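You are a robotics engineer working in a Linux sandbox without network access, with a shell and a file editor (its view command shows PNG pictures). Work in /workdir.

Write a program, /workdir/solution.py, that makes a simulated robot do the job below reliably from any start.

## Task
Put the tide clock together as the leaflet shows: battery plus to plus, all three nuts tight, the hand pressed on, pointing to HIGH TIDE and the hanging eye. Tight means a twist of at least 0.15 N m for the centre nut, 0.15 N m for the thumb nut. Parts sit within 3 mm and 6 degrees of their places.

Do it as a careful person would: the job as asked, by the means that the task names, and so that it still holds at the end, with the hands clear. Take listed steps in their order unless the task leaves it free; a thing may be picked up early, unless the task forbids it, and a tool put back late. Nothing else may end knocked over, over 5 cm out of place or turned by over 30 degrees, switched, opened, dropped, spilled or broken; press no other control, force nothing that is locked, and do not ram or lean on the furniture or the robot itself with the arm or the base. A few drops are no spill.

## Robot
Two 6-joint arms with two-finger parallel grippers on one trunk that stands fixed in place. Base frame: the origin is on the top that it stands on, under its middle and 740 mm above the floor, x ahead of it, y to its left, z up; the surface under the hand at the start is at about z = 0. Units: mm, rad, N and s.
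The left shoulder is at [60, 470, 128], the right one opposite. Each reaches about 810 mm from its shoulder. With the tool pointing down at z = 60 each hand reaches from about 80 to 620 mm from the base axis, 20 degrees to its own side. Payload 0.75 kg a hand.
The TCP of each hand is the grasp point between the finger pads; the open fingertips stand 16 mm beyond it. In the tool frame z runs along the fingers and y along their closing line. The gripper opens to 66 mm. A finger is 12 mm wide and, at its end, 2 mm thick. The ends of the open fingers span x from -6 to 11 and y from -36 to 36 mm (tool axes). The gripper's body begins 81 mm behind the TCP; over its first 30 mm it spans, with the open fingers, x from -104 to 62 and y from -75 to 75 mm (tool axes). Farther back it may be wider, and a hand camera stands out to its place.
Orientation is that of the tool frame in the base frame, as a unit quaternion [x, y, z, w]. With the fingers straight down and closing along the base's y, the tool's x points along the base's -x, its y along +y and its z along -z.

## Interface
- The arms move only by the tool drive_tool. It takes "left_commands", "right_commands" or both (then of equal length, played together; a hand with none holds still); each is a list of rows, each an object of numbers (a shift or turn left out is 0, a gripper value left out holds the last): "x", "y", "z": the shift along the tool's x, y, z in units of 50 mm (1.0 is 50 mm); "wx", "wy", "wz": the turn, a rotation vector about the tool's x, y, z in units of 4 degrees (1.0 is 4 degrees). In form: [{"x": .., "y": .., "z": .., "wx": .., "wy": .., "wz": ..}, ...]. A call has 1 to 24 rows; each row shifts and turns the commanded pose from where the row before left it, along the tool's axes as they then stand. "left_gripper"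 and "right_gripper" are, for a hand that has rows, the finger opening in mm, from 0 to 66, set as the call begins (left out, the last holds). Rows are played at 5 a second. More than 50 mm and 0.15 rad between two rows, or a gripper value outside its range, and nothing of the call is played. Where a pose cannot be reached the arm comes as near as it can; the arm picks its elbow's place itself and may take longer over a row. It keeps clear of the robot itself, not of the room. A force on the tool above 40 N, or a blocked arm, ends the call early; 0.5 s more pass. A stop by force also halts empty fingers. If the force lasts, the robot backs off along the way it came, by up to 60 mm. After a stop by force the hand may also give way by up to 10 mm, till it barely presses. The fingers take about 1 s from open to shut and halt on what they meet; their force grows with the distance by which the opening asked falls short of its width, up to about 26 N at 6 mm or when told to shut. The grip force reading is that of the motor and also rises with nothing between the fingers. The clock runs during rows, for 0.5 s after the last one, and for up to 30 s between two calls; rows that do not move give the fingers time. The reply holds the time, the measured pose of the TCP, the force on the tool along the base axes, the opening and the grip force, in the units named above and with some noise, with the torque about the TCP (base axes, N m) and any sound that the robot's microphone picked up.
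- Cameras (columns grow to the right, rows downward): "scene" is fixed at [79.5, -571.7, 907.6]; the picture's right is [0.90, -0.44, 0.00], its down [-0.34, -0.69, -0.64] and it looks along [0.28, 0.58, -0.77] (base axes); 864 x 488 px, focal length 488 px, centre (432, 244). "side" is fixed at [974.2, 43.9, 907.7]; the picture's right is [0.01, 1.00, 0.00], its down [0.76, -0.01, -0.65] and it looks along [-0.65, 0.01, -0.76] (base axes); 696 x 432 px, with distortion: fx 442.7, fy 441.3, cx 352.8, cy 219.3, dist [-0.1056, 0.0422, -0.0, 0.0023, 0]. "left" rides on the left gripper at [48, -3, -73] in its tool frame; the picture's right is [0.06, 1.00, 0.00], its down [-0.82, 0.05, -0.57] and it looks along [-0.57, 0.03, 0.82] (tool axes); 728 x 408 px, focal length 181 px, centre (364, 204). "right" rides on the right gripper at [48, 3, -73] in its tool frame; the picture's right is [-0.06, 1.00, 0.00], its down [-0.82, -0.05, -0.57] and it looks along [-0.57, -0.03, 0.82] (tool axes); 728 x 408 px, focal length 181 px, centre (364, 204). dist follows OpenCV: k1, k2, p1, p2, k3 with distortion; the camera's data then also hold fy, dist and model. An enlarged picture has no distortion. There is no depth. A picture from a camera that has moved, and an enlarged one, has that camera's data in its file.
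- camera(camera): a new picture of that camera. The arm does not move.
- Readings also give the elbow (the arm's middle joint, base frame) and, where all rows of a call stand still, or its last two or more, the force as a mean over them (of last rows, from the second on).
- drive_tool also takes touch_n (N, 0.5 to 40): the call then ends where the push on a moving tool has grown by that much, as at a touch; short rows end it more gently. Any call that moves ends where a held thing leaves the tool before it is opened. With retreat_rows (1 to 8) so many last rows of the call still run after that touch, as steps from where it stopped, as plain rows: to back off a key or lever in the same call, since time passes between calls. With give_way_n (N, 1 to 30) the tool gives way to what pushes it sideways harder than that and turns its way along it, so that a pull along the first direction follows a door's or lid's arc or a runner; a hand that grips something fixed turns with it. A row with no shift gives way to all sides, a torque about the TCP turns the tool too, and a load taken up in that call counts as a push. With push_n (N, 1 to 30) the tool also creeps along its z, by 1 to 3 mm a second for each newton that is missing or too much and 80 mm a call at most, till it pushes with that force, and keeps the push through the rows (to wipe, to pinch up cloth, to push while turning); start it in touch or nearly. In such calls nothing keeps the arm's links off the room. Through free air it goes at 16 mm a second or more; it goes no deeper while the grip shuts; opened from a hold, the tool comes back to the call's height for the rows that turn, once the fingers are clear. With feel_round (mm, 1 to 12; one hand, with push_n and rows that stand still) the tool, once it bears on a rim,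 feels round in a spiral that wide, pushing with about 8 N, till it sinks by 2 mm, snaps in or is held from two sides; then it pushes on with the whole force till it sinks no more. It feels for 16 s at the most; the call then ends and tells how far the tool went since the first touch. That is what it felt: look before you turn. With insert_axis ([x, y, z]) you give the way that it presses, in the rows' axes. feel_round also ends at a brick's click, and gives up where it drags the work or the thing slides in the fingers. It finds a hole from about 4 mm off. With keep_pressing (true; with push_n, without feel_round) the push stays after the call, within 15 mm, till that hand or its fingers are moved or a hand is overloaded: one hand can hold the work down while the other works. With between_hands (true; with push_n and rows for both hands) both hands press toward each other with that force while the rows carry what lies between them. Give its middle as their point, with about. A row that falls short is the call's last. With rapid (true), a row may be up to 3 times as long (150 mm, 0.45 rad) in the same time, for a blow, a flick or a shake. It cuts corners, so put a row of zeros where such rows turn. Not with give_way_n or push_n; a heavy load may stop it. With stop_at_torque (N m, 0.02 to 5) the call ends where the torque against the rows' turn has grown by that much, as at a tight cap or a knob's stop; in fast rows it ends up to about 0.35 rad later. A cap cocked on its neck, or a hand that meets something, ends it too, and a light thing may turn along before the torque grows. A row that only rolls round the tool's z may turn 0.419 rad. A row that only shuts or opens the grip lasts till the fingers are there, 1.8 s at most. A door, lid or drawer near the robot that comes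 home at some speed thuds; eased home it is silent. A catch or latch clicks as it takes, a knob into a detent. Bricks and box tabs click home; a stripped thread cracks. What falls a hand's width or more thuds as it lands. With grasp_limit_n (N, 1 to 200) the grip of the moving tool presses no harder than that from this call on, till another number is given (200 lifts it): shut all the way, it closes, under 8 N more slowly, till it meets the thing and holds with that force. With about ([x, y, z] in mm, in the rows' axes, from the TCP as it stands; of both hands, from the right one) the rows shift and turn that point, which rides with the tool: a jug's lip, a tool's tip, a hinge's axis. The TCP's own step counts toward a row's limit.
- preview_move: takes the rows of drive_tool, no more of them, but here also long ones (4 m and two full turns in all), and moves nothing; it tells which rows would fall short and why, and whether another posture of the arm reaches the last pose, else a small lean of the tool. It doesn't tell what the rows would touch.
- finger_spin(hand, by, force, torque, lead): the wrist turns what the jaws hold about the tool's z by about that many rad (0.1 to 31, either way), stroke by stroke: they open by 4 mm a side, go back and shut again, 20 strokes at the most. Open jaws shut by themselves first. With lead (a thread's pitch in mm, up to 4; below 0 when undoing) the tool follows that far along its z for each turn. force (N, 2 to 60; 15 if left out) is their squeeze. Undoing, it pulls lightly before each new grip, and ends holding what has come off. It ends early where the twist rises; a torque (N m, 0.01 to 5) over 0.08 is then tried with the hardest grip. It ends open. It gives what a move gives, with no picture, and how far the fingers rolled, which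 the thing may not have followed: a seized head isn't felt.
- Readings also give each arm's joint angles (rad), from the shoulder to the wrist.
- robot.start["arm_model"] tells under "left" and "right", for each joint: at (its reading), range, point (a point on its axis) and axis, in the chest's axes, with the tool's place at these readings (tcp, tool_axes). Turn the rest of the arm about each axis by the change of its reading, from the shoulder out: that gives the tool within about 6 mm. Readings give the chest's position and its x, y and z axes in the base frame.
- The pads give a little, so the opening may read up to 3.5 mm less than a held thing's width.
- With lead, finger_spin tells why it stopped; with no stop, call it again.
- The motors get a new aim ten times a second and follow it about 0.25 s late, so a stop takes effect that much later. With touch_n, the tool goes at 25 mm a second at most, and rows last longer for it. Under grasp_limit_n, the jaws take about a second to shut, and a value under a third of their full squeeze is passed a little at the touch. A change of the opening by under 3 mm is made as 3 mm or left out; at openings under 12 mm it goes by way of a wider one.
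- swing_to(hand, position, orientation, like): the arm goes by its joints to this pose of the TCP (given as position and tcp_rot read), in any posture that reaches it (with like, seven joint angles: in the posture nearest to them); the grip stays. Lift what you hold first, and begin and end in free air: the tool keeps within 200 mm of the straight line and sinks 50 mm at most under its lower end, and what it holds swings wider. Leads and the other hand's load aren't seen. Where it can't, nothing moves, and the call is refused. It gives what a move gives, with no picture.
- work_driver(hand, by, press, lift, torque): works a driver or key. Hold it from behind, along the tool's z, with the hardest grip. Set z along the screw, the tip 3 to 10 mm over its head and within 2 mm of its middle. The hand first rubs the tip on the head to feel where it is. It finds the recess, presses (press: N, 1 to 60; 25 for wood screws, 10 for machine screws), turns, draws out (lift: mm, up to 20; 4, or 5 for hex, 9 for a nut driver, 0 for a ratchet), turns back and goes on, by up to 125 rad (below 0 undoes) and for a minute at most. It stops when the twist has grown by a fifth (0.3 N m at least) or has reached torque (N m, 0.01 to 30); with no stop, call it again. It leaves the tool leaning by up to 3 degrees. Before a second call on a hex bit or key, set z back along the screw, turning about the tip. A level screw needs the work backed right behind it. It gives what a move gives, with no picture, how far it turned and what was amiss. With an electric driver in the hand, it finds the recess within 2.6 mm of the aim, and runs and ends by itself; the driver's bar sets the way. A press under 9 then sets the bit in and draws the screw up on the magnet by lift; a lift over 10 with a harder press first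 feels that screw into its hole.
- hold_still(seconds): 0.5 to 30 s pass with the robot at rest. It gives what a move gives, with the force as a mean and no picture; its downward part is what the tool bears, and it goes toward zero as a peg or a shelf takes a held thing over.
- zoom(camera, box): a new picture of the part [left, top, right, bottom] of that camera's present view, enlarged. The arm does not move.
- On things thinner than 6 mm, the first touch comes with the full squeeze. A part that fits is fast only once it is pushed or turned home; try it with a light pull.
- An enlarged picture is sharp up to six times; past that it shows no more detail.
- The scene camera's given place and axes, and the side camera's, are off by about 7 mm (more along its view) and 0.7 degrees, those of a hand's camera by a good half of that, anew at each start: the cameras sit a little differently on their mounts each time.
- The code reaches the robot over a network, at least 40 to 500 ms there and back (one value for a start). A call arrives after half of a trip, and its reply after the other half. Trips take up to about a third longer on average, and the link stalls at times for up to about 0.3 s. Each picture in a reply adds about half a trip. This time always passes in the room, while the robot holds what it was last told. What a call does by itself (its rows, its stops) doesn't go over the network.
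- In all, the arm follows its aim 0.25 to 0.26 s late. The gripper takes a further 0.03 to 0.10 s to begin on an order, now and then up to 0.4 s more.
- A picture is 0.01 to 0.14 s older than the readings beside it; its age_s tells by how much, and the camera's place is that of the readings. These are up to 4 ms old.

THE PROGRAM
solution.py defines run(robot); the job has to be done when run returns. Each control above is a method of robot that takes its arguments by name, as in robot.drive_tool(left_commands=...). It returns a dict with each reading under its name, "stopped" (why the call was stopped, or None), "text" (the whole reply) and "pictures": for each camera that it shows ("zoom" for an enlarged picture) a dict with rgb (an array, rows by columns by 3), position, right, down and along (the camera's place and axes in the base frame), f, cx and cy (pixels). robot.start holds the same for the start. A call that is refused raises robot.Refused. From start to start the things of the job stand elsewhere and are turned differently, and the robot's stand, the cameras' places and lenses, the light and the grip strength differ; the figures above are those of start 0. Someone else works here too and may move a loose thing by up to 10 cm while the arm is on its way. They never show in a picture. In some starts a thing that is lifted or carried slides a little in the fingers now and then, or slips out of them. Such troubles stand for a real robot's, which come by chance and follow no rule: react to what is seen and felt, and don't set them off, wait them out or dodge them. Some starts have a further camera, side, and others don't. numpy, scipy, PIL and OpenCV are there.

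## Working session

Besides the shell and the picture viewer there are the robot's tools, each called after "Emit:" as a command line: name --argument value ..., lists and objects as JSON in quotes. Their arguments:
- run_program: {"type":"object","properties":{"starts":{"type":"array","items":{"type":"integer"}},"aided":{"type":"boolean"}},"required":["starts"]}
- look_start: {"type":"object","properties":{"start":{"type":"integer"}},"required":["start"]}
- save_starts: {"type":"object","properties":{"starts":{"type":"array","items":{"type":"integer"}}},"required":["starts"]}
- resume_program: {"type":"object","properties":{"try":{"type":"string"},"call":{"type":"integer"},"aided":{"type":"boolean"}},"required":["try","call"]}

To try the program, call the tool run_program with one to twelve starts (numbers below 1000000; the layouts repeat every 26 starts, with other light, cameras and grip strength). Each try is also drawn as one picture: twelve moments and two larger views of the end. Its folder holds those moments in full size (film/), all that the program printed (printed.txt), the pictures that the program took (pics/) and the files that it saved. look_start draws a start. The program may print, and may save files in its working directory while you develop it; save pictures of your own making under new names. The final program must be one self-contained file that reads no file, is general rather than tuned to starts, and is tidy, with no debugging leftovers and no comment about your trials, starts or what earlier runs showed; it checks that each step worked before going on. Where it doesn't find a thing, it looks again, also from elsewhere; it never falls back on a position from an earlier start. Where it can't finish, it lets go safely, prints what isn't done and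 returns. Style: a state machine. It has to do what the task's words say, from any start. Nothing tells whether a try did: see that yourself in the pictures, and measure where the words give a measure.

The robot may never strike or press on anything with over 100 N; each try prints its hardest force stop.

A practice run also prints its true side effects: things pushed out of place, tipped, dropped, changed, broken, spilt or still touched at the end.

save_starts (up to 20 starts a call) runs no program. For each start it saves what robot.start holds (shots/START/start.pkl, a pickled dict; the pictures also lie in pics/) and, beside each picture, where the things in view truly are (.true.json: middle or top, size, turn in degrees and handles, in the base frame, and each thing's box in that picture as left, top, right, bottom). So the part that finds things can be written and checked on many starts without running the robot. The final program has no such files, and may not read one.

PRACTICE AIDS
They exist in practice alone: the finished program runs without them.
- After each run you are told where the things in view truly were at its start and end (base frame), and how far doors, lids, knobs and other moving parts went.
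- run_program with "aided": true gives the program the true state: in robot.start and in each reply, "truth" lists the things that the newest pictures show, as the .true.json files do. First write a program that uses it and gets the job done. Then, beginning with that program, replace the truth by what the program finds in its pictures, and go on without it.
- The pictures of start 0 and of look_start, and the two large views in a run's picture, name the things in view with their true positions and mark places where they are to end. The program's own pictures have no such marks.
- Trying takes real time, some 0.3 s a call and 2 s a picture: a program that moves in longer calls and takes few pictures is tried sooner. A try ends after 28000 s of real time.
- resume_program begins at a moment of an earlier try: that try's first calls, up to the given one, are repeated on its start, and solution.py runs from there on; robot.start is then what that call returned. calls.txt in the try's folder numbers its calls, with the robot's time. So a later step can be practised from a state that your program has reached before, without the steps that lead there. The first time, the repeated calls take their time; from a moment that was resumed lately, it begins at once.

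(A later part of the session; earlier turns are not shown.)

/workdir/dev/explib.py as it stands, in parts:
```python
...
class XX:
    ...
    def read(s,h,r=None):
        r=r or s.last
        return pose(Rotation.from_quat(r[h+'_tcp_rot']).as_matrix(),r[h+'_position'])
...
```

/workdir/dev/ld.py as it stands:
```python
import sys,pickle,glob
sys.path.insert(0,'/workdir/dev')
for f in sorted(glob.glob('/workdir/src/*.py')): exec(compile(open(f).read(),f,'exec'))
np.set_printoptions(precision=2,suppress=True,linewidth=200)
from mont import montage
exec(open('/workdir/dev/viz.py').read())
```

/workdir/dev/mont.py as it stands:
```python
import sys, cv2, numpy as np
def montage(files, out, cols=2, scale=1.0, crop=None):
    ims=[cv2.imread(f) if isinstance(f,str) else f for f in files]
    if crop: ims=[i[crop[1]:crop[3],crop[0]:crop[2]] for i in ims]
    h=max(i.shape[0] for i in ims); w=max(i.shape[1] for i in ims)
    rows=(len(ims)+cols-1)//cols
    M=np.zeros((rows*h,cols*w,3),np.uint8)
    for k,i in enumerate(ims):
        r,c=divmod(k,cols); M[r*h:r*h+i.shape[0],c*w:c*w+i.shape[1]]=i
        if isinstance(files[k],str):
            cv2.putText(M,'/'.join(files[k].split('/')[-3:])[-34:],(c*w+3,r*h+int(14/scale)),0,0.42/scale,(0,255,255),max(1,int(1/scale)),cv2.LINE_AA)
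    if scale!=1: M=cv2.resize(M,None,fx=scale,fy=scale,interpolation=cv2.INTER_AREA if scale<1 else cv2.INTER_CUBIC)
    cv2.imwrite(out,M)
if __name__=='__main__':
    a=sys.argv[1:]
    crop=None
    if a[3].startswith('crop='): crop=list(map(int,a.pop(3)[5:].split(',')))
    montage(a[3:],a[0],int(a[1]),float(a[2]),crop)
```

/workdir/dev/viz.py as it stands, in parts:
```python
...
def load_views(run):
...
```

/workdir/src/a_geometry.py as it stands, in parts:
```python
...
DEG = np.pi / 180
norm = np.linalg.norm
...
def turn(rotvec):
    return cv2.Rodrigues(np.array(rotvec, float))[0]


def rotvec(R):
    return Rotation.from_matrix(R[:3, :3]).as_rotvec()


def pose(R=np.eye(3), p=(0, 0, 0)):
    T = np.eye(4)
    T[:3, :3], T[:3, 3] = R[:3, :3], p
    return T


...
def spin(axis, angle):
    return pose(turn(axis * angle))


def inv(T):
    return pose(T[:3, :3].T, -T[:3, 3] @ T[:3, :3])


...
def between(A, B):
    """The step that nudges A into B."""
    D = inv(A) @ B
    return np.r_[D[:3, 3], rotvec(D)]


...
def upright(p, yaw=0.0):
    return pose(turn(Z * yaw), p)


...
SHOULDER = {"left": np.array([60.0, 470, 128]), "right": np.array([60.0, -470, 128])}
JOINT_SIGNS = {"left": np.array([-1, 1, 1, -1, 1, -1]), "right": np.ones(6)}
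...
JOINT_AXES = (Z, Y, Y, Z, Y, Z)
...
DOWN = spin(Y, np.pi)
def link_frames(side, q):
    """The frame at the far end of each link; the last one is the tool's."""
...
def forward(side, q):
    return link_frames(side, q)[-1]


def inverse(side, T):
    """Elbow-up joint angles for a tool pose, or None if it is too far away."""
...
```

```bash
cd /workdir && cat dev/c2.py && python3 -c "
import pickle;print({k:round(v,2) for k,v in pickle.load(open('tmp/back.pkl','rb')).items()})" && cat shots/0/pics/*scene.true.json | head -c 3500; ls shots/0/pics
```

```text
exec(open('/workdir/dev/ld.py').read())
out=pickle.load(open('/workdir/tmp/calib.pkl','rb'))
M0={'left':pose(turn([-0.48981,-0.46165,1.4598]),[47.6,-2.85,-73.0]),'right':pose(turn([-0.46949,-0.49722,1.57475]),[47.6,2.85,-73.0])}
def torques(h,q):
    F=link_frames(h,q);P=[SHOULDER[h]]+[f[:3,3] for f in F]
    masses=[(1,.8,(P[1]+2*P[2])/3),(2,.75,(P[2]+P[3])/2),(4,.85,P[5]+.4*(P[6]-P[5]))]
    t=np.zeros(6)
    for j in range(6):
        a=F[j][:3,:3]@JOINT_AXES[j]
        for k,m,c in masses:
            if k>=j: t[j]+=a@np.cross(c-P[j],-Z*m*9.81)/1000
    return t
S=np.array([1,1,1,.001,.001,.001])
def model(h,x,q):
    return shift(*SHOULDER[h])@nudge(np.eye(4),x[18:24]*S)@shift(*-SHOULDER[h])@forward(h,q+x[:6]/1000+torques(h,q)*x[6:12]/1000)@nudge(np.eye(4),x[12:18]*S)@M0[h]
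def calib(name,h,data,B,verbose=False):
  data=[d for d in data if np.linalg.eigvalsh(d[3])[0]>.1]
  Q=[inverse(h,d[0]@inv(M0[h])) for d in data]
  Ls=[np.linalg.cholesky(np.linalg.inv(np.linalg.inv(d[3])+np.diag([.1,.1,.1,.001,.001,.001])**2)).T for d in data]
  for sag in (1e-3,50):
    def res(x,raw=False):
        r=[between(B,model(h,x,q)@d[2]) for q,d in zip(Q,data)]
        if raw: return np.array(r)
        return np.r_[np.concatenate([L@a for L,a in zip(Ls,r)]),x[:6]/[1,1,100,100,100,100],x[6:12]/sag,x[12:15]/20,x[15:18]/[20,20,1],x[18:21]/30,x[21:]/100]
    s=least_squares(res,np.zeros(24),loss='soft_l1');x=s.x;sd=np.sqrt(np.diag(np.linalg.inv(s.jac.T@s.jac)))
    r=res(x,True)*[1,1,1,57.3,57.3,57.3]
    print(name,h,len(data),'off',x[2:6],'sag',x[7:11],'mount',x[12:17],'base',x[18:],'\n     mad',1.48*np.median(abs(r),0))
  if verbose:
    for q,a in list(zip(Q,r)): print(q,a)
if __name__=='__main__':
  for name,data in (('0',out['004_start0']+out['006_start0']),('26',out['006_start26'])): calib(name,'left',data,upright([335.5,101.7,0],2*DEG))
{'fx': np.float64(9.02), 'R': 80, 'H': np.float64(18.05), 'fo': np.float64(25.34), 'fi': np.float64(22.4), 'fh': np.float64(22.94), 'py': np.float64(69.01), 'pr': np.float64(6.09), 'ph': np.float64(47.73), 'sr': np.float64(2.91), 'top': 70, 'tr': np.float64(1.96), 'bx': np.float64(-29.01), 'bw': np.float64(5.96), 'bl': np.float64(25.35), 'bh': np.float64(21.97), 'cy0': np.float64(14.92), 'cy1': np.float64(20.99), 'cw': np.float64(10.29), 'ch': np.float64(29.23), 'el': np.float64(28.67), 'eh': np.float64(30.79), 'ex': np.float64(89.02), 'er': np.float64(11.07), 'ez': np.float64(7.03), 'px': -36.5, 'ply': -35, 'pl': 4, 'pw': 0.9}
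{"time_s": 0.0, "things": [{"name": "tide clock back", "centre": [344.0, 102.0, 35.0], "size": [166.0, 182.0, 70.0], "yaw": -88.0, "tilt": 0, "foot_top_z": [0.0, 70.0], "box": [369, 219, 441, 286]}, {"name": "clock movement", "centre": [254.0, 509.0, 30.0], "size": [44.0, 44.0, 50.0], "yaw": -166.0, "tilt": 14, "foot_top_z": [0.0, 61.0], "box": [305, 151, 328, 173]}, {"name": "tide dial", "centre": [385.0, 340.0, 26.0], "size": [98.0, 98.0, 11.0], "yaw": -90.0, "tilt": 0, "foot_top_z": [20.0, 31.0], "box": [364, 172, 401, 198]}, {"name": "porthole rim", "centre": [360.0, -149.0, 27.0], "size": [158.0, 109.0, 38.0], "yaw": -180.0, "tilt": 0, "foot_top_z": [8.0, 46.0], "box": [430, 303, 499, 359]}, {"name": "battery", "centre": [348.0, 264.0, 15.0], "size": [50.0, 14.0, 14.0], "yaw": 18.0, "tilt": 9, "foot_top_z": [7.0, 23.0], "box": [372, 202, 390, 216]}, {"name": "centre nut", "centre": [357.0, -56.0, 14.0], "size": [23.0, 23.0, 11.0], "yaw": 81.0, "tilt": 0, "foot_top_z": [8.0, 19.0], "box": [437, 295, 448, 306]}, {"name": "clock hand", "centre": [527.0, 487.0, 6.0], "size": [14.0, 56.0, 11.0], "yaw": -89.0, "tilt": 0, "foot_top_z": [0.0, 11.0], "box": [399, 141, 416, 148]}, {"name": "thumb nut", "centre": [182.0, -159.0, 7.0], "size": [24.0, 24.0, 13.0], "yaw": -150.0, "tilt": 0, "foot_top_z": [0.0, 13.0], "box": [382, 369, 395, 382]}, {"name": "thumb nut", "centre": [198.0, -306.0, 15.0], "size": [24.0, 24.0, 13.0], "yaw": 95.0, "tilt": 0, "foot_top_z": [8.0, 21.0]}, {"name": "movement board", "centre": [335.0, 360.0, 10.0], "size": [270.0, 260.0, 20.0], "yaw": -90.0, "tilt": 0, "foot_top_z": [0.0, 20.0], "box": [301, 147, 429, 241]}, {"name": "porthole board", "centre": [323.0, -188.0, 4.0], "size": [270.0, 260.0, 8.0], "yaw": -93.0, "tilt": 0, "foot_top_z": [0.0, 8.0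], "box": [375, 287, 548, 438]}, {"name": "tide clock leaflet", "centre": [593.0, 115.0, 133.0], "size": [420.0, 193.0, 265.0], "yaw": -86.0, "tilt": 0, "foot_top_z": [0.0, 265.0], "box": [420, 81, 592, 292]}, {"name": "toy piano key C5", "centre": [832.0, -399.0, 119.0], "handles": [[832.0, -420.0, 125.0]], "moves": "slides", "axis": [0.0, 0.0, -1.0], "now": -0.0, "shut_open": [0.0, 8.0], "box": [721, 281, 774, 328]}]}000_left.json
000_left.png
000_left.true.json
000_right.json
000_right.png
000_right.true.json
000_scene.json
000_scene.png
000_scene.true.json
000_side.json
000_side.png
000_side.true.json
```

View /workdir/start0/pics/000_scene.png

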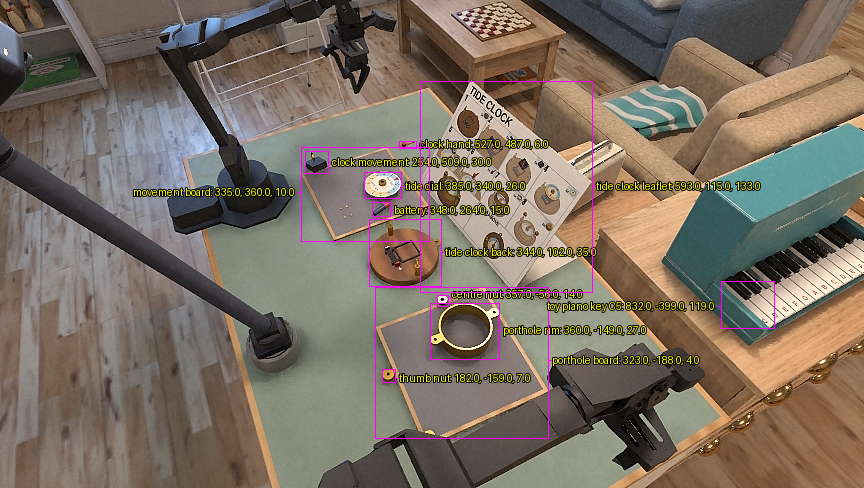

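```bash
cd /workdir && cat > tmp/v.py <<'E'
exec(open('/workdir/dev/ld.py').read())
V=load_views('004_start0')
for i,v in enumerate(V): print(i,v.side,v.kind,round(v.f),v.tcp[:3,3],v.last[v.side+'_grip_width'])
montage([V[i].rgb[...,::-1] for i in (0,4,5,11,20,24)],'/workdir/tmp/a.png',2,1)
E
python3 tmp/v.py | head -14
```

```text
0 left camera 181 [172.  199.2  73.5] 66.0
1 left zoom 731 [172.  199.2  73.5] 66.0
2 left camera 181 [172.4 199.6  72.7] 44.0
3 left zoom 731 [172.4 199.6  72.7] 44.0
4 left camera 181 [172.3 200.   72.3] 24.0
5 left zoom 731 [172.3 200.   72.3] 24.0
6 left camera 181 [172.1 200.2  71.9] 12.0
7 left zoom 731 [172.1 200.2  71.9] 12.0
8 left camera 181 [171.6 200.3  71.7] 0.0
9 left zoom 731 [171.6 200.3  71.7] 0.0
10 left zoom 363 [327.5 101.8 130.3] 66.0
11 left zoom 345 [345.3 102.3 129.7] 66.0
12 left zoom 341 [344.6 109.8 120.8] 66.0
13 left zoom 345 [345.3 104.  128.2] 66.0
```

View /workdir/tmp/a.png

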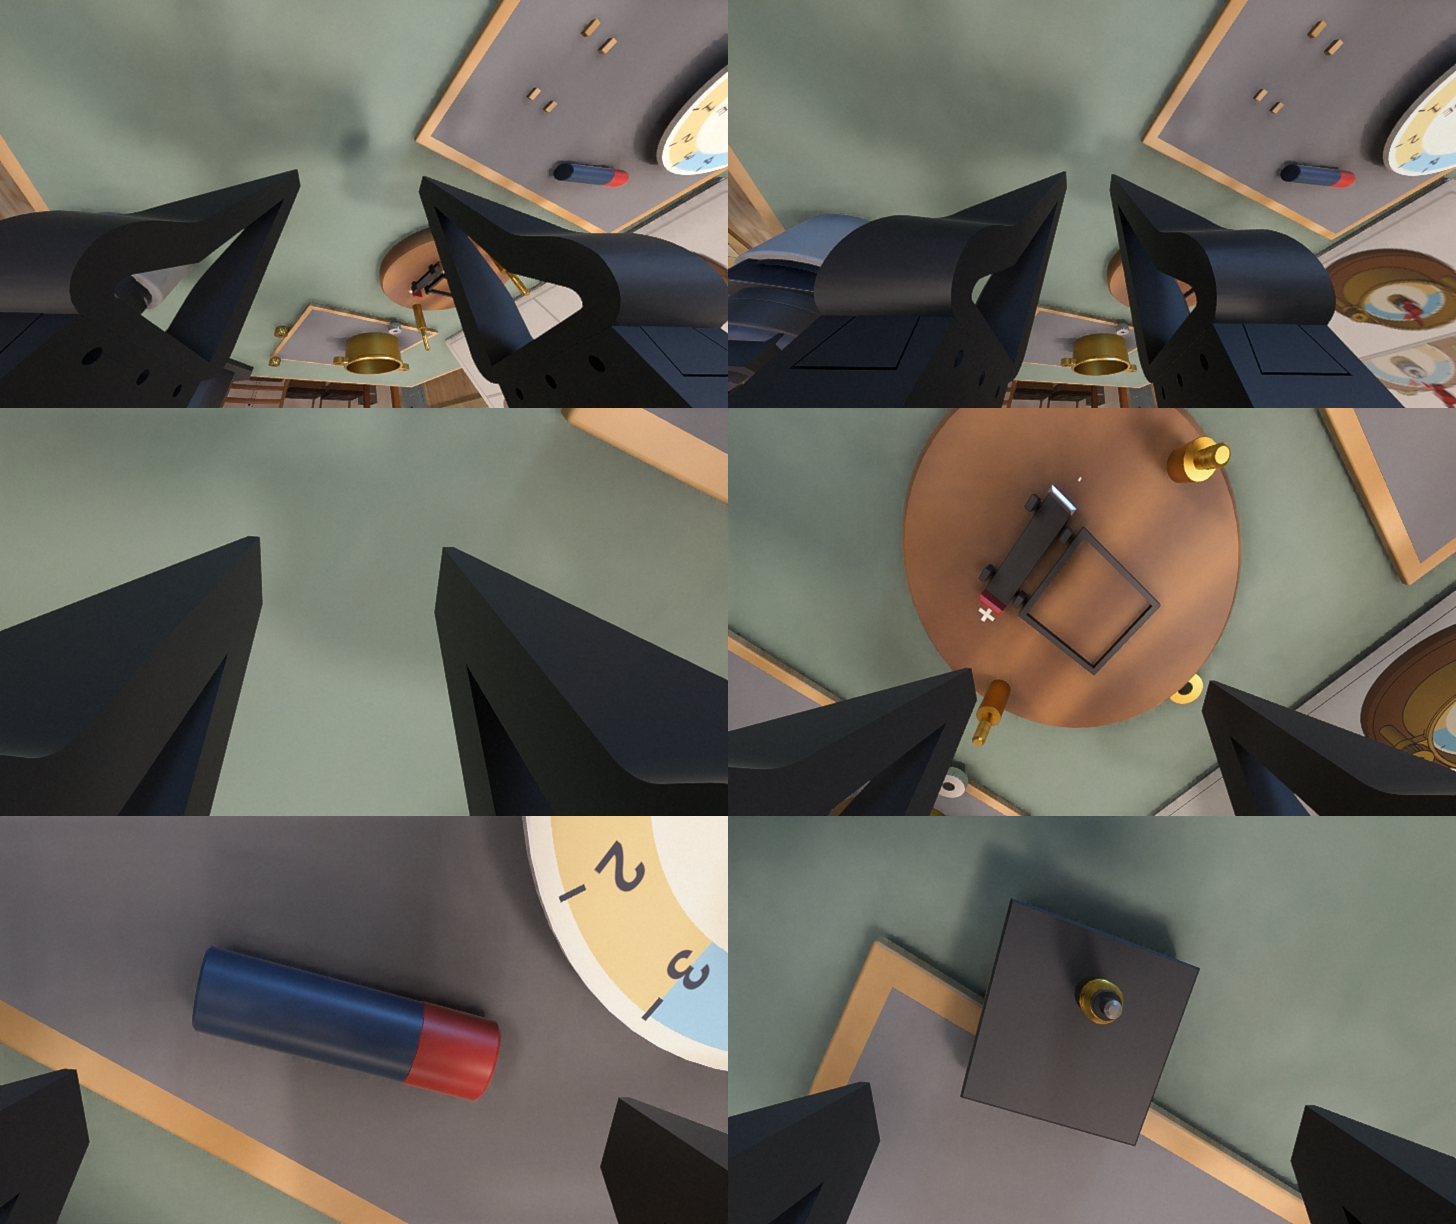

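```bash
cd /workdir && cat dev/e3.py; head -c 6000 runs/006_start0/printed.txt; head -12 runs/006_start0/calls.txt | cut -c1-200; grep -c . runs/006_start0/calls.txt; grep -l swing runs/*/calls.txt
```

```text
def run(robot):
    x=XX(robot);h='left'
    def side(h,p,yaw,dist,z,pitch,rad):
        d=np.array([np.cos(np.radians(yaw)),np.sin(np.radians(yaw)),0])
        q=np.array([p[0],p[1],z])-dist*d
        x.go(h,down(q*[1,1,0]+[0,0,130],yaw,pitch));x.go(h,down(q,yaw,pitch),step=15,wait=3);x.show(h)
        zoomat(x,h,p,rad)
    def up(h):
        T=x.cmd[h].copy();T[2,3]=140;x.go(h,T)
    side('left',[385,340,24],0,130,48,0,30);up('left')
    side('left',[336,102,30],0,130,40,0,60);zoomat(x,'left',[302,102,25],20);up('left')
    side('left',[336,170,45],-90,100,44,0,40);zoomat(x,'left',[302,102,25],20);up('left')
    x.go('left',down([380,450,250],0))
    side('right',[357,-56,14],10,110,40,0,20);up('right')
    side('right',[290,-149,35],90,100,44,0,20);up('right')
    x.go('right',down([200,-60,130],90))
    for yaw,g in ((0,24),(-90,24),(-90,0)):
        x.go('left',down([200,130,130],yaw),grip=g,wait=5)
        zoomat(x,'right',[200,130,140],45)
        if g: zoomat(x,'right',[200,130,200],130)
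    x.go('right',down([300,-400,200],20))
    B=np.array([336,102,30])
    rng=np.random.default_rng(1)
    for h,n in (('left',30),('right',16)):
        i=0
        while i<n:
            if h=='left': p=rng.uniform([150,-20,120],[420,520,260]) if i%2 else B+rng.uniform([-60,-60,85],[40,60,140])
            else: p=rng.uniform([150,-400,120],[420,60,260])
            d=B-p
            yaw=np.degrees(np.arctan2(d[1],d[0]))+rng.uniform(-8,8) if norm(d[:2])>90 else rng.uniform(-180,180)
            el=np.degrees(np.arctan2(d[:2]@[np.cos(yaw*DEG),np.sin(yaw*DEG)],-d[2]))
            T=down(p,yaw,-max(0,el-rng.uniform(10,40)),rng.uniform(-8,8))
            q=inverse(h,T)
            if not within_limits(q) or q[4]<.4 or abs(q[3])>1.3: continue
            x.go(h,T,wait=4);x.show(h);zoomat(x,h,B,105);i+=1
        x.go(h,down([380,450 if h=='left' else -450,250],0))
    x.save()
 t 4.7 pos [257.  339.6  52.8] err [ 2.  -0.4  4.8] [ -0.5 -15.1  -5.2   5.7   6.5  -5.9] F [0.1, -0.1, 1.9] w 66.0 0.0
 t 11.8 pos [208.1 101.   41.9] err [ 2.1 -1.   1.9] [-1.6 -1.  -5.9 13.2  2.5 -8.6] F [0.3, -1.3, 1.2] w 66.0 0.1
 t 20.0 pos [340.7 269.1  48.5] err [ 4.7 -0.9  4.5] [  2.2  -2.9 -14.2   7.7   6.   -7.9] F [0.7, -0.3, 1.6] w 66.0 0.0
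 t 32.2 pos [250.9 -75.5  41.5] err [ 2.23 -0.4   1.5 ] [  0.7  -2.1  -2.2 -14.    1.7   9.5] F [-0.2, 1.3, 1.4] w 66.0 0.0
 t 39.5 pos [ 292.5 -248.7   46.4] err [2.5 0.3 2.4] [  2.6  -6.2  -1.6 -14.8  -4.3  11.5] F [0.3, 0.1, 1.3] w 66.0 0.1
STOP stopped in row 5 (right hand): the arm was blocked (hand on the other arm); the commanded pose is now the measured one
 t 62.7 pos [335.3 173.2 127.3] err [ 8.12 17.14  4.37] [ 38.1 -33.6  32.1  10.2  -8.3 -69.1] F [-3.3, 3.1, -1.8] w 0.0 20.5
 t 66.9 pos [376.8 220.3 187. ] err [ 3.32 19.33 -9.94] [ 38.9 -17.3  57.3   5.8 -20.  -63.9] F [0.4, 0.8, -2.0] w 0.0 20.7
 t 71.7 pos [322.2 149.9 138.1] err [13.23 13.29  6.42] [ 38.7 -16.4   1.5  12.7   9.8 -68.2] F [0.3, -0.3, 1.4] w 0.0 20.7
 t 74.7 pos [220.1 123.3 216.6] err [15.17  1.65 -8.45] [ 20.6  28.6  -5.   35.9  -2.8 -90.5] F [2.1, -4.6, 1.2] w 0.0 20.7
 t 78.6 pos [381.  150.5 148.4] err [ 8.83 21.53  3.63] [ 42.6 -49.6  64.5  10.9 -33.6 -62.7] F [-3.5, 4.0, -1.8] w 0.0 20.6
 t 86.4 pos [309.9  56.7 208.3] err [20.56 14.13  1.01] [ 44.6  -7.1   9.2  16.    0.6 -59.5] F [-1.8, 4.9, -1.7] w 0.0 20.6
 t 96.2 pos [294.9 116.2 130.4] err [14.94 10.77 -9.86] [ 37.8  18.5   7.2  11.5  -3.  -70.6] F [3.1, -5.2, 1.0] w 0.0 20.4
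 t 103.3 pos [322.9 133.1 224.1] err [ 12.81  12.65 -13.48] [ 32.8   7.1  33.9  19.2 -14.5 -66. ] F [0.5, -1.1, -1.9] w 0.0 19.8
 t 108.1 pos [302.7 152.3 144.3] err [11.91 11.94 -8.28] [ 35.8  13.3  10.6  11.2   1.  -71.7] F [3.7, -4.2, 0.1] w 0.0 20.3
 t 112.1 pos [225.5  27.6 239.6] err [23.84  3.56 -0.13] [ 41.6  19.4 -30.5  21.4   9.6 -69.9] F [-2.5, 5.2, -3.8] w 0.0 20.7
 t 115.3 pos [324.7  58.8 156.3] err [21.3  15.95  5.79] [ 48.7 -24.1  19.9  13.2 -11.1 -56.9] F [-0.4, 0.6, 0.7] w 0.0 20.1
 t 121.3 pos [199.1 325.8 232.6] err [-9.01  0.56 -0.11] [-234.8  -39.8   12.9  239.7  -11.6 -379.5] F [2.0, -1.8, 2.5] w 0.0 20.5
 t 126.7 pos [382.2 116.  150.5] err [16.73 23.27  3.08] [ 56.1 -35.5  48.7   3.2 -20.8 -58.3] F [-4.3, 4.0, -1.4] w 0.0 20.1
 t 131.7 pos [349.9 478.7 209.3] err [-23.34  20.52  -3.15] [100.  -78.7  97.7  -9.6 -14.1   1.3] F [3.8, 0.9, 0.8] w 0.0 20.2
 t 137.1 pos [378.   70.  166.5] err [18.87 20.47  6.1 ] [ 48.4 -27.7  26.7  12.4  -5.4 -59.7] F [0.0, 1.2, 0.7] w 0.0 20.7
 t 140.7 pos [356.1  92.  163.2] err [ 19.44  15.57 -12.28] [ 45.2  13.8  18.7  16.  -11.9 -62.8] F [4.2, -5.0, 1.4] w 0.0 20.6
 t 150.4 pos [301.3 129.5 126.8] err [14.71 11.52 -9.12] [ 40.   16.7   7.4   9.8  -3.3 -62.1] F [2.7, -4.2, 0.5] w 0.0 20.0
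 t 158.4 pos [379.  342.1 229.1] err [-5.18 20.75 -4.34] [ 53.3 -50.9  69.4   4.4 -31.4 -49.4] F [3.9, -0.7, 1.3] w 0.0 20.3
 t 162.4 pos [394.1  95.6 131.6] err [18.49 24.41  2.47] [ 57.8 -39.7  60.1   3.1 -30.1 -54.7] F [-1.9, 1.9, 0.3] w 0.0 20.6
 t 167.8 pos [359.2  67.  156.1] err [ 20.77  17.52 -16.57] [ 48.5  16.1  28.7  13.3 -11.9 -57.7] F [2.4, -3.5, 0.1] w 0.0 19.8
 t 170.4 pos [346.3 158.3 145.7] err [11.65 15.54 -9.26] [ 39.8   6.   23.1  10.3  -8.3 -70.1] F [3.5, -3.6, 0.9] w 0.0 20.0
 t 174.2 pos [212.2  98.5 142.1] err [ 32.57   8.75 -17.63] [ 76.7  80.5 -39.3  12.8  54.3 -80.7] F [12.0, 2.5, -6.7] w 0.0 20.2
 t 178.7 pos [381.5 157.4 163. ] err [ 8.33 22.44  4.49] [ 37.8 -38.   42.4  21.   -4.6 -68.3] F [-3.2, 3.4, -1.1] w 0.0 21.1
 t 187.1 pos [337.4 266.3 129.8] err [ 1.2  16.11 -0.99] [ 32.5 -46.2  48.9   5.7 -43.5 -60.9] F [3.7, -0.9, -0.8] w 0.0 20.1
 t 195.7 pos [338.6 153.5 134.9] err [11.99 17.29  3.67] [ 44.1 -31.9  33.8   8.9 -18.6 -63.2] F [-2.5, 2.9, -1.3] w 0.0 20.3
 t 204.7 pos [413.2 222.  164.8] err [ 2.66 25.12  3.47] [ 54.9 -71.6  93.4   1.3 -55.3 -29.1] F [-4.5, 1.4, -1.3] w 0.0 20.7
 t 208.4 pos [351.  144.7 145.8] err [12.47 19.47  2.12] [ 46.8 -35.4  45.2   9.1 -26.2 -58. ] F [-1.7, 1.1, 0.6] w 0.0 20.2
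 t 215.8 pos [176.1 517.6 224.9] err [-28.22   3.96  -1.26] [210.5 -68.7  52.1  18.2  70.4  82.1] F [1.1, 2.3, 1.2] w 0.0 20.5
 t 223.4 pos [329.3 117.7 118.5] err [15.15 15.24  2.58] [ 42.9 -13.3  12.3  10.4   1.6 -63.6] F [-3.1, 3.9, -0.3] w 0.0 19.9
 t 228.4 pos [356.5 237.8 145.6] err [ 4.48 18.69 -3.7 ] [ 37.  -35.   48.5  17.1 -42.  -59.9] F [3.3, -1.5, -0.8] w 0.0 20.6
 t 236.9 pos [105.4  63.  166.8] err [-314.34  342.41  -72.07] [1058.2  654.9 -796.9   -2.3  262.  -109.2] F [-3.2, -9.4, -1.9] w 66.0 0.1
1001 is not a number from 0 to 408
 t 240.6 pos [  53.7 -163.   135.3] err [-130.76  134.65  -63.39] [  503.2   644.3  -188.6   404.2    -5.5 -1029.9] F [1.4, 3.1, -0.3] w 66.0 0.1
-207 is not a number from 0 to 728
 t 242.6 pos [ -9.4 -50.5 206.9] err [-391.94   12.61    2.64] [ 747.6 -468.7  736.   163.9 -365.9 -286.5] F [9.2, -17.4, -4.2] w 66.0 0.1
2768 is not a number from 0 to 728
 t 243.9 pos [ -8.5 -49.6 207.1] err [-178.81  -92.52   11.5 ] [   88.7  -378.    525.2   691.7  -149.  -2309.2] F [8.5, -17.2, -3.4] w 66.0 0.0
2718 is not a number from 0 to 728
 t 245.8 pos [ 31.3  39.1 271.6] err [-127.85  353.17   57.14] [  634.4  2032.7 -2353.8   275.7  1215.5  -845.6] F [-1.1, -3.4, -0.5] w 66.0 0.0
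1319 is not a number from 0 to 728
 t 248.1 pos [ 65.7  28.3 195.1] err [-96.72 347.88  48.25] [  785.3  1885.2 -1968.9   -62.4   988.3  -740.1] F [1.7, 9.1, 2.3] w 66.0 0.1
1084 is not a number from 0 to 728
 t 249.6 pos [ 63.9  41.7 224.5] err [-163.95  396.75    0.77] [ 1536.8  1447.2 -1975.6  -378.8   545.1   171.5] F [-0.8, -5.9, -2.6] w 66.0 0.0
-587 is not a number from 0 to 728
 t 251.2 pos [ 10.2  47.2 155.8] err [-198.24  256.46  -29.05] [  834.9  1219.9 -1591.4  -474.5   925.9  -312.9] F [0.9, 10.5, 1.6] w 65.7 0.0
774 is not a number from 0 to 408
 t 252.7 pos [ 20.5  74.8 170.1] err [-352.58  446.35   37.08] [ 1660.3   820.81 2.1 s drive_tool
2 4.7 s drive_tool
3 4.9 s zoom
4 6.5 s drive_tool
5 9.0 s drive_tool
6 11.8 s drive_tool
7 12.1 s zoom
8 12.5 s zoom
9 14.0 s drive_tool
10 17.4 s drive_tool
11 20.0 s drive_tool
12 20.2 s zoom
121
```

```bash
cd /workdir && cat > tmp/v.py <<'E'
exec(open('/workdir/dev/ld.py').read())
M0={'left':pose(turn([-0.48981,-0.46165,1.4598]),[47.6,-2.85,-73.0]),'right':pose(turn([-0.46949,-0.49722,1.57475]),[47.6,2.85,-73.0])}
for run in ('007_start1','007_start3'):
  V=load_views(run)
  for h in SHOULDER:
    W=[v for v in V if v.side==h]
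    a=np.array([between(v.T@inv(M0[h]),v.tcp) for v in W])*[1,1,1,1e3,1e3,1e3]
    b=np.array([v.q-inverse(h,v.T@inv(M0[h])) for v in W])*1e3
    print(h,'pose',a.mean(0),a.std(0),'q',b.mean(0),b.std(0))
st,log=pickle.load(open('runs/007_start1/log.pkl','rb'))
print(log[0][2]['text']);p=[l for l in log if l[0]=='zoom'][0][2];print(p['text']);print({k:v for k,v in p['pictures']['zoom'].items() if k!='rgb'})
print({k:v for k,v in log[0][2].items() if k not in('text','truth')})
E
python3 tmp/v.py; head -c 5000 runs/003_start0/printed.txt
```

```text
left pose [-0.03  0.05  0.12  0.06  0.36  0.47] [0.47 0.41 0.22 0.89 1.   0.79] q [ 0.78  0.23  0.2   1.3  -0.19  1.96] [0.65 1.87 2.39 0.74 1.13 0.99]
right pose [-0.2  -0.02 -0.19 -0.42 -0.43 -0.02] [0.18 0.15 0.16 0.85 0.74 0.66] q [-0.34 -0.45 -0.18 -0.09  0.55 -0.43] [0.76 1.18 1.76 1.12 1.54 0.79]
left pose [-0.08 -0.07  0.19  0.25  0.05  0.48] [0.41 0.35 0.17 1.32 1.03 0.6 ] q [-1.38  0.66 -0.91  0.51  0.52 -0.08] [0.75 1.12 1.13 0.89 0.98 1.1 ]
right pose [-0.35  0.09  0.03 -1.   -0.12  0.06] [0.31 0.12 0.1  0.81 0.88 0.79] q [ 0.63  0.45 -1.71  0.14  1.44  0.4 ] [0.66 0.93 1.6  1.07 1.16 0.98]
t: 1.2
left_position: [379.0, 416.5, 259.8]
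left_tcp_rot: [0.0, 1.0, 0.002, -0.005]
left_wrist_force: [-1.4, -0.1, -1.2]
left_moment: [-0.04, -0.08, 0.0]
left_grip_width: 65.9
left_grasp_force: 0.1
left_joint angles: [0.168, -0.108, 0.0, 1.59, -0.002, 1.672, 0.166]
left_elbow: [87.1, 466.1, 433.1]
right_position: [304.3, -469.7, 229.8]
right_tcp_rot: [0.001, 1.0, 0.0, 0.002]
right_wrist_force: [2.9, 0.5, 1.2]
right_moment: [-0.02, -0.12, -0.03]
right_grip_width: 65.9
right_grasp_force: 0.2
right_joint angles: [0.0, -0.38, 0.0, 1.95, 0.0, 1.571, 0.0]
right_elbow: [4.2, -470.0, 428.9]
right joints allow a turn about the tool's z of: [2.967, -2.967]
chest position: [0.1, 0.1, 128.0]
chest axes: [[1.0, 0.0, 0.0], [0.0, 1.0, 0.0], [0.0, 0.0, 1.0]]
3.64 times; it has an f, cx and cy of its own
{'position': array([398.7, 464.9, 274.3]), 'right': array([-0.06,  1.  , -0.  ]), 'down': array([0.82, 0.05, 0.57]), 'along': array([ 0.57,  0.03, -0.82]), 'f': 658.0, 'cx': 364.0, 'cy': 236.8, 'age_s': 0.112}
{'stopped': None, 't': 1.2, 'left_position': [379.0, 416.5, 259.8], 'left_tcp_rot': [0.0, 1.0, 0.002, -0.005], 'left_wrist_force': [-1.4, -0.1, -1.2], 'left_moment': [-0.04, -0.08, 0.0], 'left_grip_width': 65.9, 'left_grasp_force': 0.1, 'left_joint angles': [0.168, -0.108, 0.0, 1.59, -0.002, 1.672, 0.166], 'left_elbow': [87.1, 466.1, 433.1], 'right_position': [304.3, -469.7, 229.8], 'right_tcp_rot': [0.001, 1.0, 0.0, 0.002], 'right_wrist_force': [2.9, 0.5, 1.2], 'right_moment': [-0.02, -0.12, -0.03], 'right_grip_width': 65.9, 'right_grasp_force': 0.2, 'right_joint angles': [0.0, -0.38, 0.0, 1.95, 0.0, 1.571, 0.0], 'right_elbow': [4.2, -470.0, 428.9], "right joints allow a turn about the tool's z of": [2.967, -2.967], 'chest position': [0.1, 0.1, 128.0], 'chest axes': [[1.0, 0.0, 0.0], [0.0, 1.0, 0.0], [0.0, 0.0, 1.0]], 'pictures':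 {}}
/workdir/runs/003_start0 True
zero t 0.9 pos [359.9 402.6 304.7] err [-0.1 -0.1  0. ] [-0.11  0.    0.  ] F [0.5, 0.6, -0.3] M [0.05, 0.0, 0.0] w 66.0 0.0
t: 0.9
left_position: [359.9, 402.6, 304.7]
left_tcp_rot: [0.001, 1.0, 0.001, -0.004]
left_wrist_force: [0.5, 0.6, -0.3]
left_mean force: [0.03, -0.31, 0.08]
left_moment: [0.05, 0.0, 0.0]
left_grip_width: 66.0
left_grasp_force: 0.0
left_joint angles: [0.22, -0.138, 0.0, 1.47, 0.002, 1.819, 0.22]
left_elbow: [77.0, 466.0, 432.9]
right_position: [396.1, -469.6, 204.9]
right_tcp_rot: [-0.002, 1.0, 0.0, -0.004]
right_wrist_force: [0.2, -0.4, -0.6]
right_mean force: [0.85, 0.36, 0.83]
right_moment: [0.0, 0.13, -0.02]
right_grip_width: 66.0
right_grasp_force: 0.1
right_joint angles: [0.002, -0.068, 0.0, 1.728, 0.0, 1.491, -0.003]
right_elbow: [99.1, -470.1, 431.1]
left joints allow a turn about the tool's z of: [3.142, -2.793]
chest position: [-0.1, 0.0, 128.0]
chest axes: [[1.0, 0.0, 0.0], [0.0, 1.0, 0.0], [0.0, 0.0, 1.0]] ['stopped', 'text', 't', 'left_position', 'left_tcp_rot', 'left_wrist_force', 'left_mean force', 'left_moment', 'left_grip_width', 'left_grasp_force', 'left_joint angles', 'left_elbow', 'right_position', 'right_tcp_rot', 'right_wrist_force', 'right_mean force', 'right_moment', 'right_grip_width', 'right_grasp_force', 'right_joint angles', 'right_elbow', "left joints allow a turn about the tool's z of", 'chest position', 'chest axes', 'pictures'] []
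zero t 1.9 pos [359.9 402.6 304.7] err [-0.1 -0.1  0. ] [-0.11 -0.    0.12] F [-0.2, -0.5, 0.1] M [0.02, 0.0, 0.02] w 66.0 0.0
zero t 2.9 pos [359.9 402.6 304.7] err [-0.1 -0.1  0. ] [-0.11 -0.    0.12] F [0.2, -0.2, -0.1] M [0.06, -0.02, 0.02] w 66.0 0.0
zero t 3.8 pos [359.9 402.7 304.7] err [-0.1  0.   0. ] [-0.11 -0.    0.12] F [-0.2, 0.1, 0.5] M [0.03, 0.0, 0.05] w 66.0 0.1
big t 6.8 pos [346.5 104.5 200.1] err [2.5 2.5 0.1] [ 0.37 -0.3   0.46] F [-3.6, 3.4, -2.1] M [-0.03, -0.08, 0.05] w 66.0 0.0
zero t 7.8 pos [346.9 103.4 199.8] err [ 2.9  1.4 -0.2] [ 0.37 -0.3   0.46] F [-4.1, 4.8, -2.8] M [-0.05, -0.06, 0.01] w 66.0 0.1
zero t 8.8 pos [346.9 103.2 199.9] err [ 2.9  1.2 -0.1] [ 0.32 -0.4   0.46] F [-3.5, 3.7, -1.9] M [-0.05, -0.1, 0.02] w 66.0 0.0
zero t 9.8 pos [346.9 103.1 200. ] err [2.9 1.1 0. ] [ 0.32 -0.4   0.46] F [-3.4, 4.1, -0.9] M [-0.07, -0.03, 0.04] w 66.0 0.2
5.863778829574585
down t 11.1 pos [345.9 102.3 133.9] err [1.9 0.3 3.9] [ 0.12 -0.56  0.1 ] F [0.4, -0.3, 2.1] M [0.09, 0.08, 0.0] w 66.0 0.1
hold t 13.9 pos [345.5 102.1 132.6] err [1.5 0.1 2.6] [ 0.12 -0.56  0.1 ] F [-0.1, -0.2, 1.3] M [0.12, 0.1, -0.01] w 66.0 0.0
ax0 1 t 14.9 pos [345.4 102.2 131.5] err [0.4 0.2 1.5] [ 0.27 -0.51  0.1 ] F [-2.0, 2.7, 0.0] M [0.0, 0.02, 0.0] w 66.0 0.0
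      [0.915, 0.393, 0.0, 1.351, -0.009, 1.398, 0.044]
ax0 1 t 15.8 pos [345.5 102.2 131.4] err [-0.5  0.2  1.4] [ 0.27 -0.51  0.1 ] F [-0.9, 1.9, 1.0] M [0.04, 0.0, 0.01] w 66.0 0.0
      [0.915, 0.393, 0.0, 1.349, -0.009, 1.398, 0.044]
ax0 1 t 16.8 pos [346.4 102.  129.5] err [-0.6  0.  -0.5] [ 0.32 -0.4   0.2 ] F [-3.1, 4.2, -1.2] M [-0.03, -0.04, -0.01] w 66.0 0.0
      [0.913, 0.398, 0.0, 1.347, -0.009, 1.398, 0.044]
ax0 1 t 17.8 pos [348.6 103.4 129.5] err [ 0.6  1.4 -0.5] [ 0.32 -0.4   0.1 ] F [-3.6, 2.6, -1.3] M [-0.08, -0.05, 0.02] w 66.0 0.0
      [0.908, 0.398, 0.0, 1.346, -0.009, 1.398, 0.038]
ax0 1 t 18.8 pos [348.9 103.4 129.6] err [-0.1  1.4 -0.4] [ 0.32 -0.4   0.1 ] F [-3.1, 3.7, -0.2] M [-0.08, -0.06, 0.03] w 66.0 0.0
      [0.908, 0.4, 0.0, 1.346, -0.009, 1.398, 0.038]
ax0 1 t 19.8 pos [349.8 102.9 130.1] err [-0.2  0.9  0.1] [ 0.32 -0.4   0.1 ] F [-3.0, 4.4, -1.6] M [-0.08, -0.1, 0.0] w 66.0 0.1
      [0.906, 0.401, 0.0, 1.34, -0.009, 1.4, 0.037]
ax0 -1 t 20.7 pos [350.  102.9 130.2] err [1.  0.9 0.2] [ 0.32 -0.4   0.1 ] F [-3.5, 4.1, -1.1] M [-0.1, -0.08, 0.04] w 66.0 0.0
      [0.906, 0.401, 0.0, 1.339, -0.009, 1.401, 0.037]
ax0 -1 t 21.7 pos [350.  102.8 130.1] err [2.  0.8 0.1] [ 0.32 -0.4   0.1 ] F [-0.5, 2.1, 0.1] M [0.0, -0.01, 0.03] w 66.0 0.1
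      [0.906, 0.403, 0.0, 1.339, -0.009, 1.401, 0.037]
ax0 -1 t 22.7 pos [349.9 102.9 129.9] err [ 2.9  0.9 -0.1] [ 0.32 -0.4   0.1 ] F [2.4, -0.2, 1.7] M [0.06, 0.06, -0.03] w 66.0 0.1
      [0.906, 0.403, 0.0, 1.339, -0.009, 1.401, 0.037]
ax0 -1 t 23.7 pos [348.7 103.2 128.8] err [ 2.7  1.2 -1.2] [ 0.52 -0.24 -0.05] F [1.3, -1.8, 1.4] M [0.07, 0.07, 0.01] w 66.0 0.1
      [0.908, 0.403, 0.0, 1.344, -0.009, 1.4, 0.037]
ax0 -1 t 24.6 pos [347.6 102.2 128.4] err [ 2.6  0.2 -1.6] [ 0.52 -0.24  0.1 ] F [1.2, -1.2, 0.9] M [0.06, 0.05, -0.02] w 66.0 0.1
      [0.911, 0.403, 0.0, 1.344, -0.009, 1.4, 0.04]
ax0 -1 t 25.6 pos [346.7 103.4 126.4] err [ 2.7  1.4 -3.6] [ 0.72 -0.08  0.1 ] F [2.1, -2.2, 0.9] M [0.14, 0.05, -0.02] w 66.0 0.0
      [0.911, 0.403, 0.0, 1.351, -0.009, 1.398, 0.04]
ax0 -1 t 26.6 pos [345.7 103.1 126.1] err [ 2.7  1.1 -3.9] [0.77 0.02 0.1 ] F [2.2, -1.8, 1.5] M [0.12, 0.09, -0.02] w 66.0 0.1
      [0.913, 0.403, 0.0, 1.353, -0.009, 1.398, 0.042]
ax0 -1 t 2
```

```bash
cd /workdir && cat >> src/a_geometry.py <<'E'


def jacobian(side, q, point):
    """Speed of a point riding on the tool, and the tool's rate of turn, per joint."""
    frames = link_frames(side, q)
    axes = np.array([T[:3, :3] @ axis for T, axis in zip(frames, JOINT_AXES)])
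    pivots = np.array([SHOULDER[side]] + [T[:3, 3] for T in frames[:-1]])
    return np.c_[np.cross(axes, point - pivots), axes].T
E
cat > dev/e5.py <<'E'
import pickle
np.set_printoptions(precision=2,suppress=True,linewidth=200)
def down(p,yaw=0,pitch=0,roll=0): return upright(p,yaw*DEG)@DOWN@spin(Y,pitch*DEG)@spin(X,roll*DEG)
class A:
    def __init__(s,r,h,out):
        s.r=r;s.h=h;s.note(r.start);s.aim=s.q.copy();s.out=out
        s.lead=np.outer([-1,1],[3,10,10,12,6,7])/1000;s.log=[]
    def note(s,r):
        g=lambda n:np.array(r[s.h+'_'+n],float);s.last=r
        q=g('joint angles')[[0,1,3,4,5,6]]*JOINT_SIGNS[s.h];T=forward(s.h,q)
        w=np.r_[[1/.05]*3,[1/.0008]*3];J=jacobian(s.h,q,T[:3,3])*w[:,None]
        e=np.r_[g('position')-T[:3,3],rotvec(Rotation.from_quat(g('tcp_rot')).as_matrix()@T[:3,:3].T)]*w
        s.q=q+np.linalg.solve(J.T@J+np.eye(6)/.002**2,J.T@e);s.T=forward(s.h,s.q)
    def swing(s,T):
        q0=s.q;t=s.last['t'];s.aim=inverse(s.h,T)
        r=s.r.swing_to(hand=s.h,position=T[:3,3].tolist(),orientation=Rotation.from_matrix(T[:3,:3]).as_quat().tolist(),like=np.insert(s.aim*JOINT_SIGNS[s.h],2,0).tolist())
        s.note(r);print('swing',round(r['t']-t,1),r['stopped'],'dq',s.aim-q0,'aim-q',(s.aim-s.q)*1e3,[k for k in r if not k.startswith(('left_','right_','chest'))],file=s.out)
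    def step(s,T,wait=4):
        goal=inverse(s.h,T);e=goal-s.q
        lever=np.maximum(norm(jacobian(s.h,goal,T[:3,3])[:3],axis=0),30)
        mv=np.abs(e)*lever>.1;way=(e>0).astype(int);j=np.arange(6)
        aim=np.where(mv,goal+s.lead[way,j],s.aim if MODE==0 else s.q+s.lead.mean(0))
        n=int(np.ceil(max(norm(T[:3,3]-s.T[:3,3])/8,abs(aim-s.aim).max()/.08,1)))
        Ts=[forward(s.h,s.aim+(aim-s.aim)*i/n) for i in range(n+1)]
        rows=[dict(zip(('x','y','z','wx','wy','wz'),map(float,between(a,b)/np.r_[[50]*3,[4*DEG]*3]))) for a,b in zip(Ts,Ts[1:])]+[{'x':0.}]*wait
        q0=s.q;s.note(s.r.drive_tool(**{s.h+'_commands':rows}));s.aim=aim
        s.lead[way[mv],j[mv]]=(aim-s.q)[mv]
        s.log.append((goal,q0,aim,s.q,s.last['t']))
        print('  err',s.T[:3,3]-T[:3,3],'asked',(e*mv*1e3).round(1),'got',((s.q-q0)*1e3).round(1),'aim-q',((aim-s.q)*1e3).round(1),file=s.out)
MODE=1
def run(robot):
    out=open('out.txt','w')
    a=A(robot,'left',out)
    for p,yaw in (((330,100,150),-90),((320,0,140),-40),((250,400,150),0)):
        a.swing(down(np.array(p)+[0,0,40],yaw))
        for dz,n in ((0,6),(-10,3),(-20,3)):
            for i in range(n): a.step(down(np.array(p)+[0,0,dz],yaw))
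            print(file=out)
        for i in range(2):
            T=a.T;a.note(robot.hold_still(seconds=5));print('creep',a.T[:3,3]-T[:3,3],file=out)
        a.step(down(np.array(p)+[0,0,40],yaw))
    pickle.dump(a.log,open('log.pkl','wb'))
E
cat src/a_geometry.py dev/e5.py > solution.py
```

```text
(no output)
```

Emit:
run_program --starts '[0]'

```text
start 0: the program ran to its end; ended at 118 s after 48 calls; force stops 0; side effects: none; picture: runs/008_start0/film.png
truly, at the start (base frame, mm): tide clock back middle [344.0, 102.0, 35.0], turned -88.0 degrees; clock movement middle [254.0, 509.0, 30.0], turned -166.0 degrees; tide dial middle [385.0, 340.0, 26.0], turned -90.0 degrees; porthole rim middle [360.0, -149.0, 27.0], turned -180.0 degrees; battery middle [348.0, 264.0, 15.0], turned 18.0 degrees; centre nut middle [357.0, -56.0, 14.0], turned 81.0 degrees; clock hand middle [527.0, 487.0, 6.0], turned -89.0 degrees; thumb nut middle [182.0, -159.0, 7.0], turned -150.0 degrees; thumb nut middle [198.0, -306.0, 15.0], turned 95.0 degrees; movement board middle [335.0, 360.0, 10.0], turned -90.0 degrees; porthole board middle [323.0, -188.0, 4.0], turned -93.0 degrees; tide clock leaflet middle [593.0, 115.0, 133.0], turned -86.0 degrees; toy piano key C5 middle [832.0, -399.0, 119.0], slid to -0.0 (shut 0.0, open 8.0)
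truly, at the end (base frame, mm): tide clock back middle [344.0, 102.0, 35.0], turned -88.0 degrees; clock movement middle [254.0, 509.0, 30.0], turned -166.0 degrees; tide dial middle [385.0, 340.0, 26.0], turned -90.0 degrees; porthole rim middle [360.0, -149.0, 27.0], turned -180.0 degrees; battery middle [348.0, 264.0, 15.0], turned 18.0 degrees; centre nut middle [357.0, -56.0, 14.0], turned 81.0 degrees; clock hand middle [527.0, 487.0, 6.0], turned -89.0 degrees; thumb nut middle [182.0, -159.0, 7.0], turned -150.0 degrees; thumb nut middle [198.0, -306.0, 15.0], turned 95.0 degrees; movement board middle [335.0, 360.0, 10.0], turned -90.0 degrees; porthole board middle [323.0, -188.0, 4.0], turned -93.0 degrees; toy piano key C5 middle [832.0, -399.0, 119.0], slid to -0.0 (shut 0.0, open 8.0)
truly, parts that move: toy piano key C5 slides from 0 (shut) to 8 (open) mm: -0 at the start, -0 to -0 on the way, -0 at the end
```

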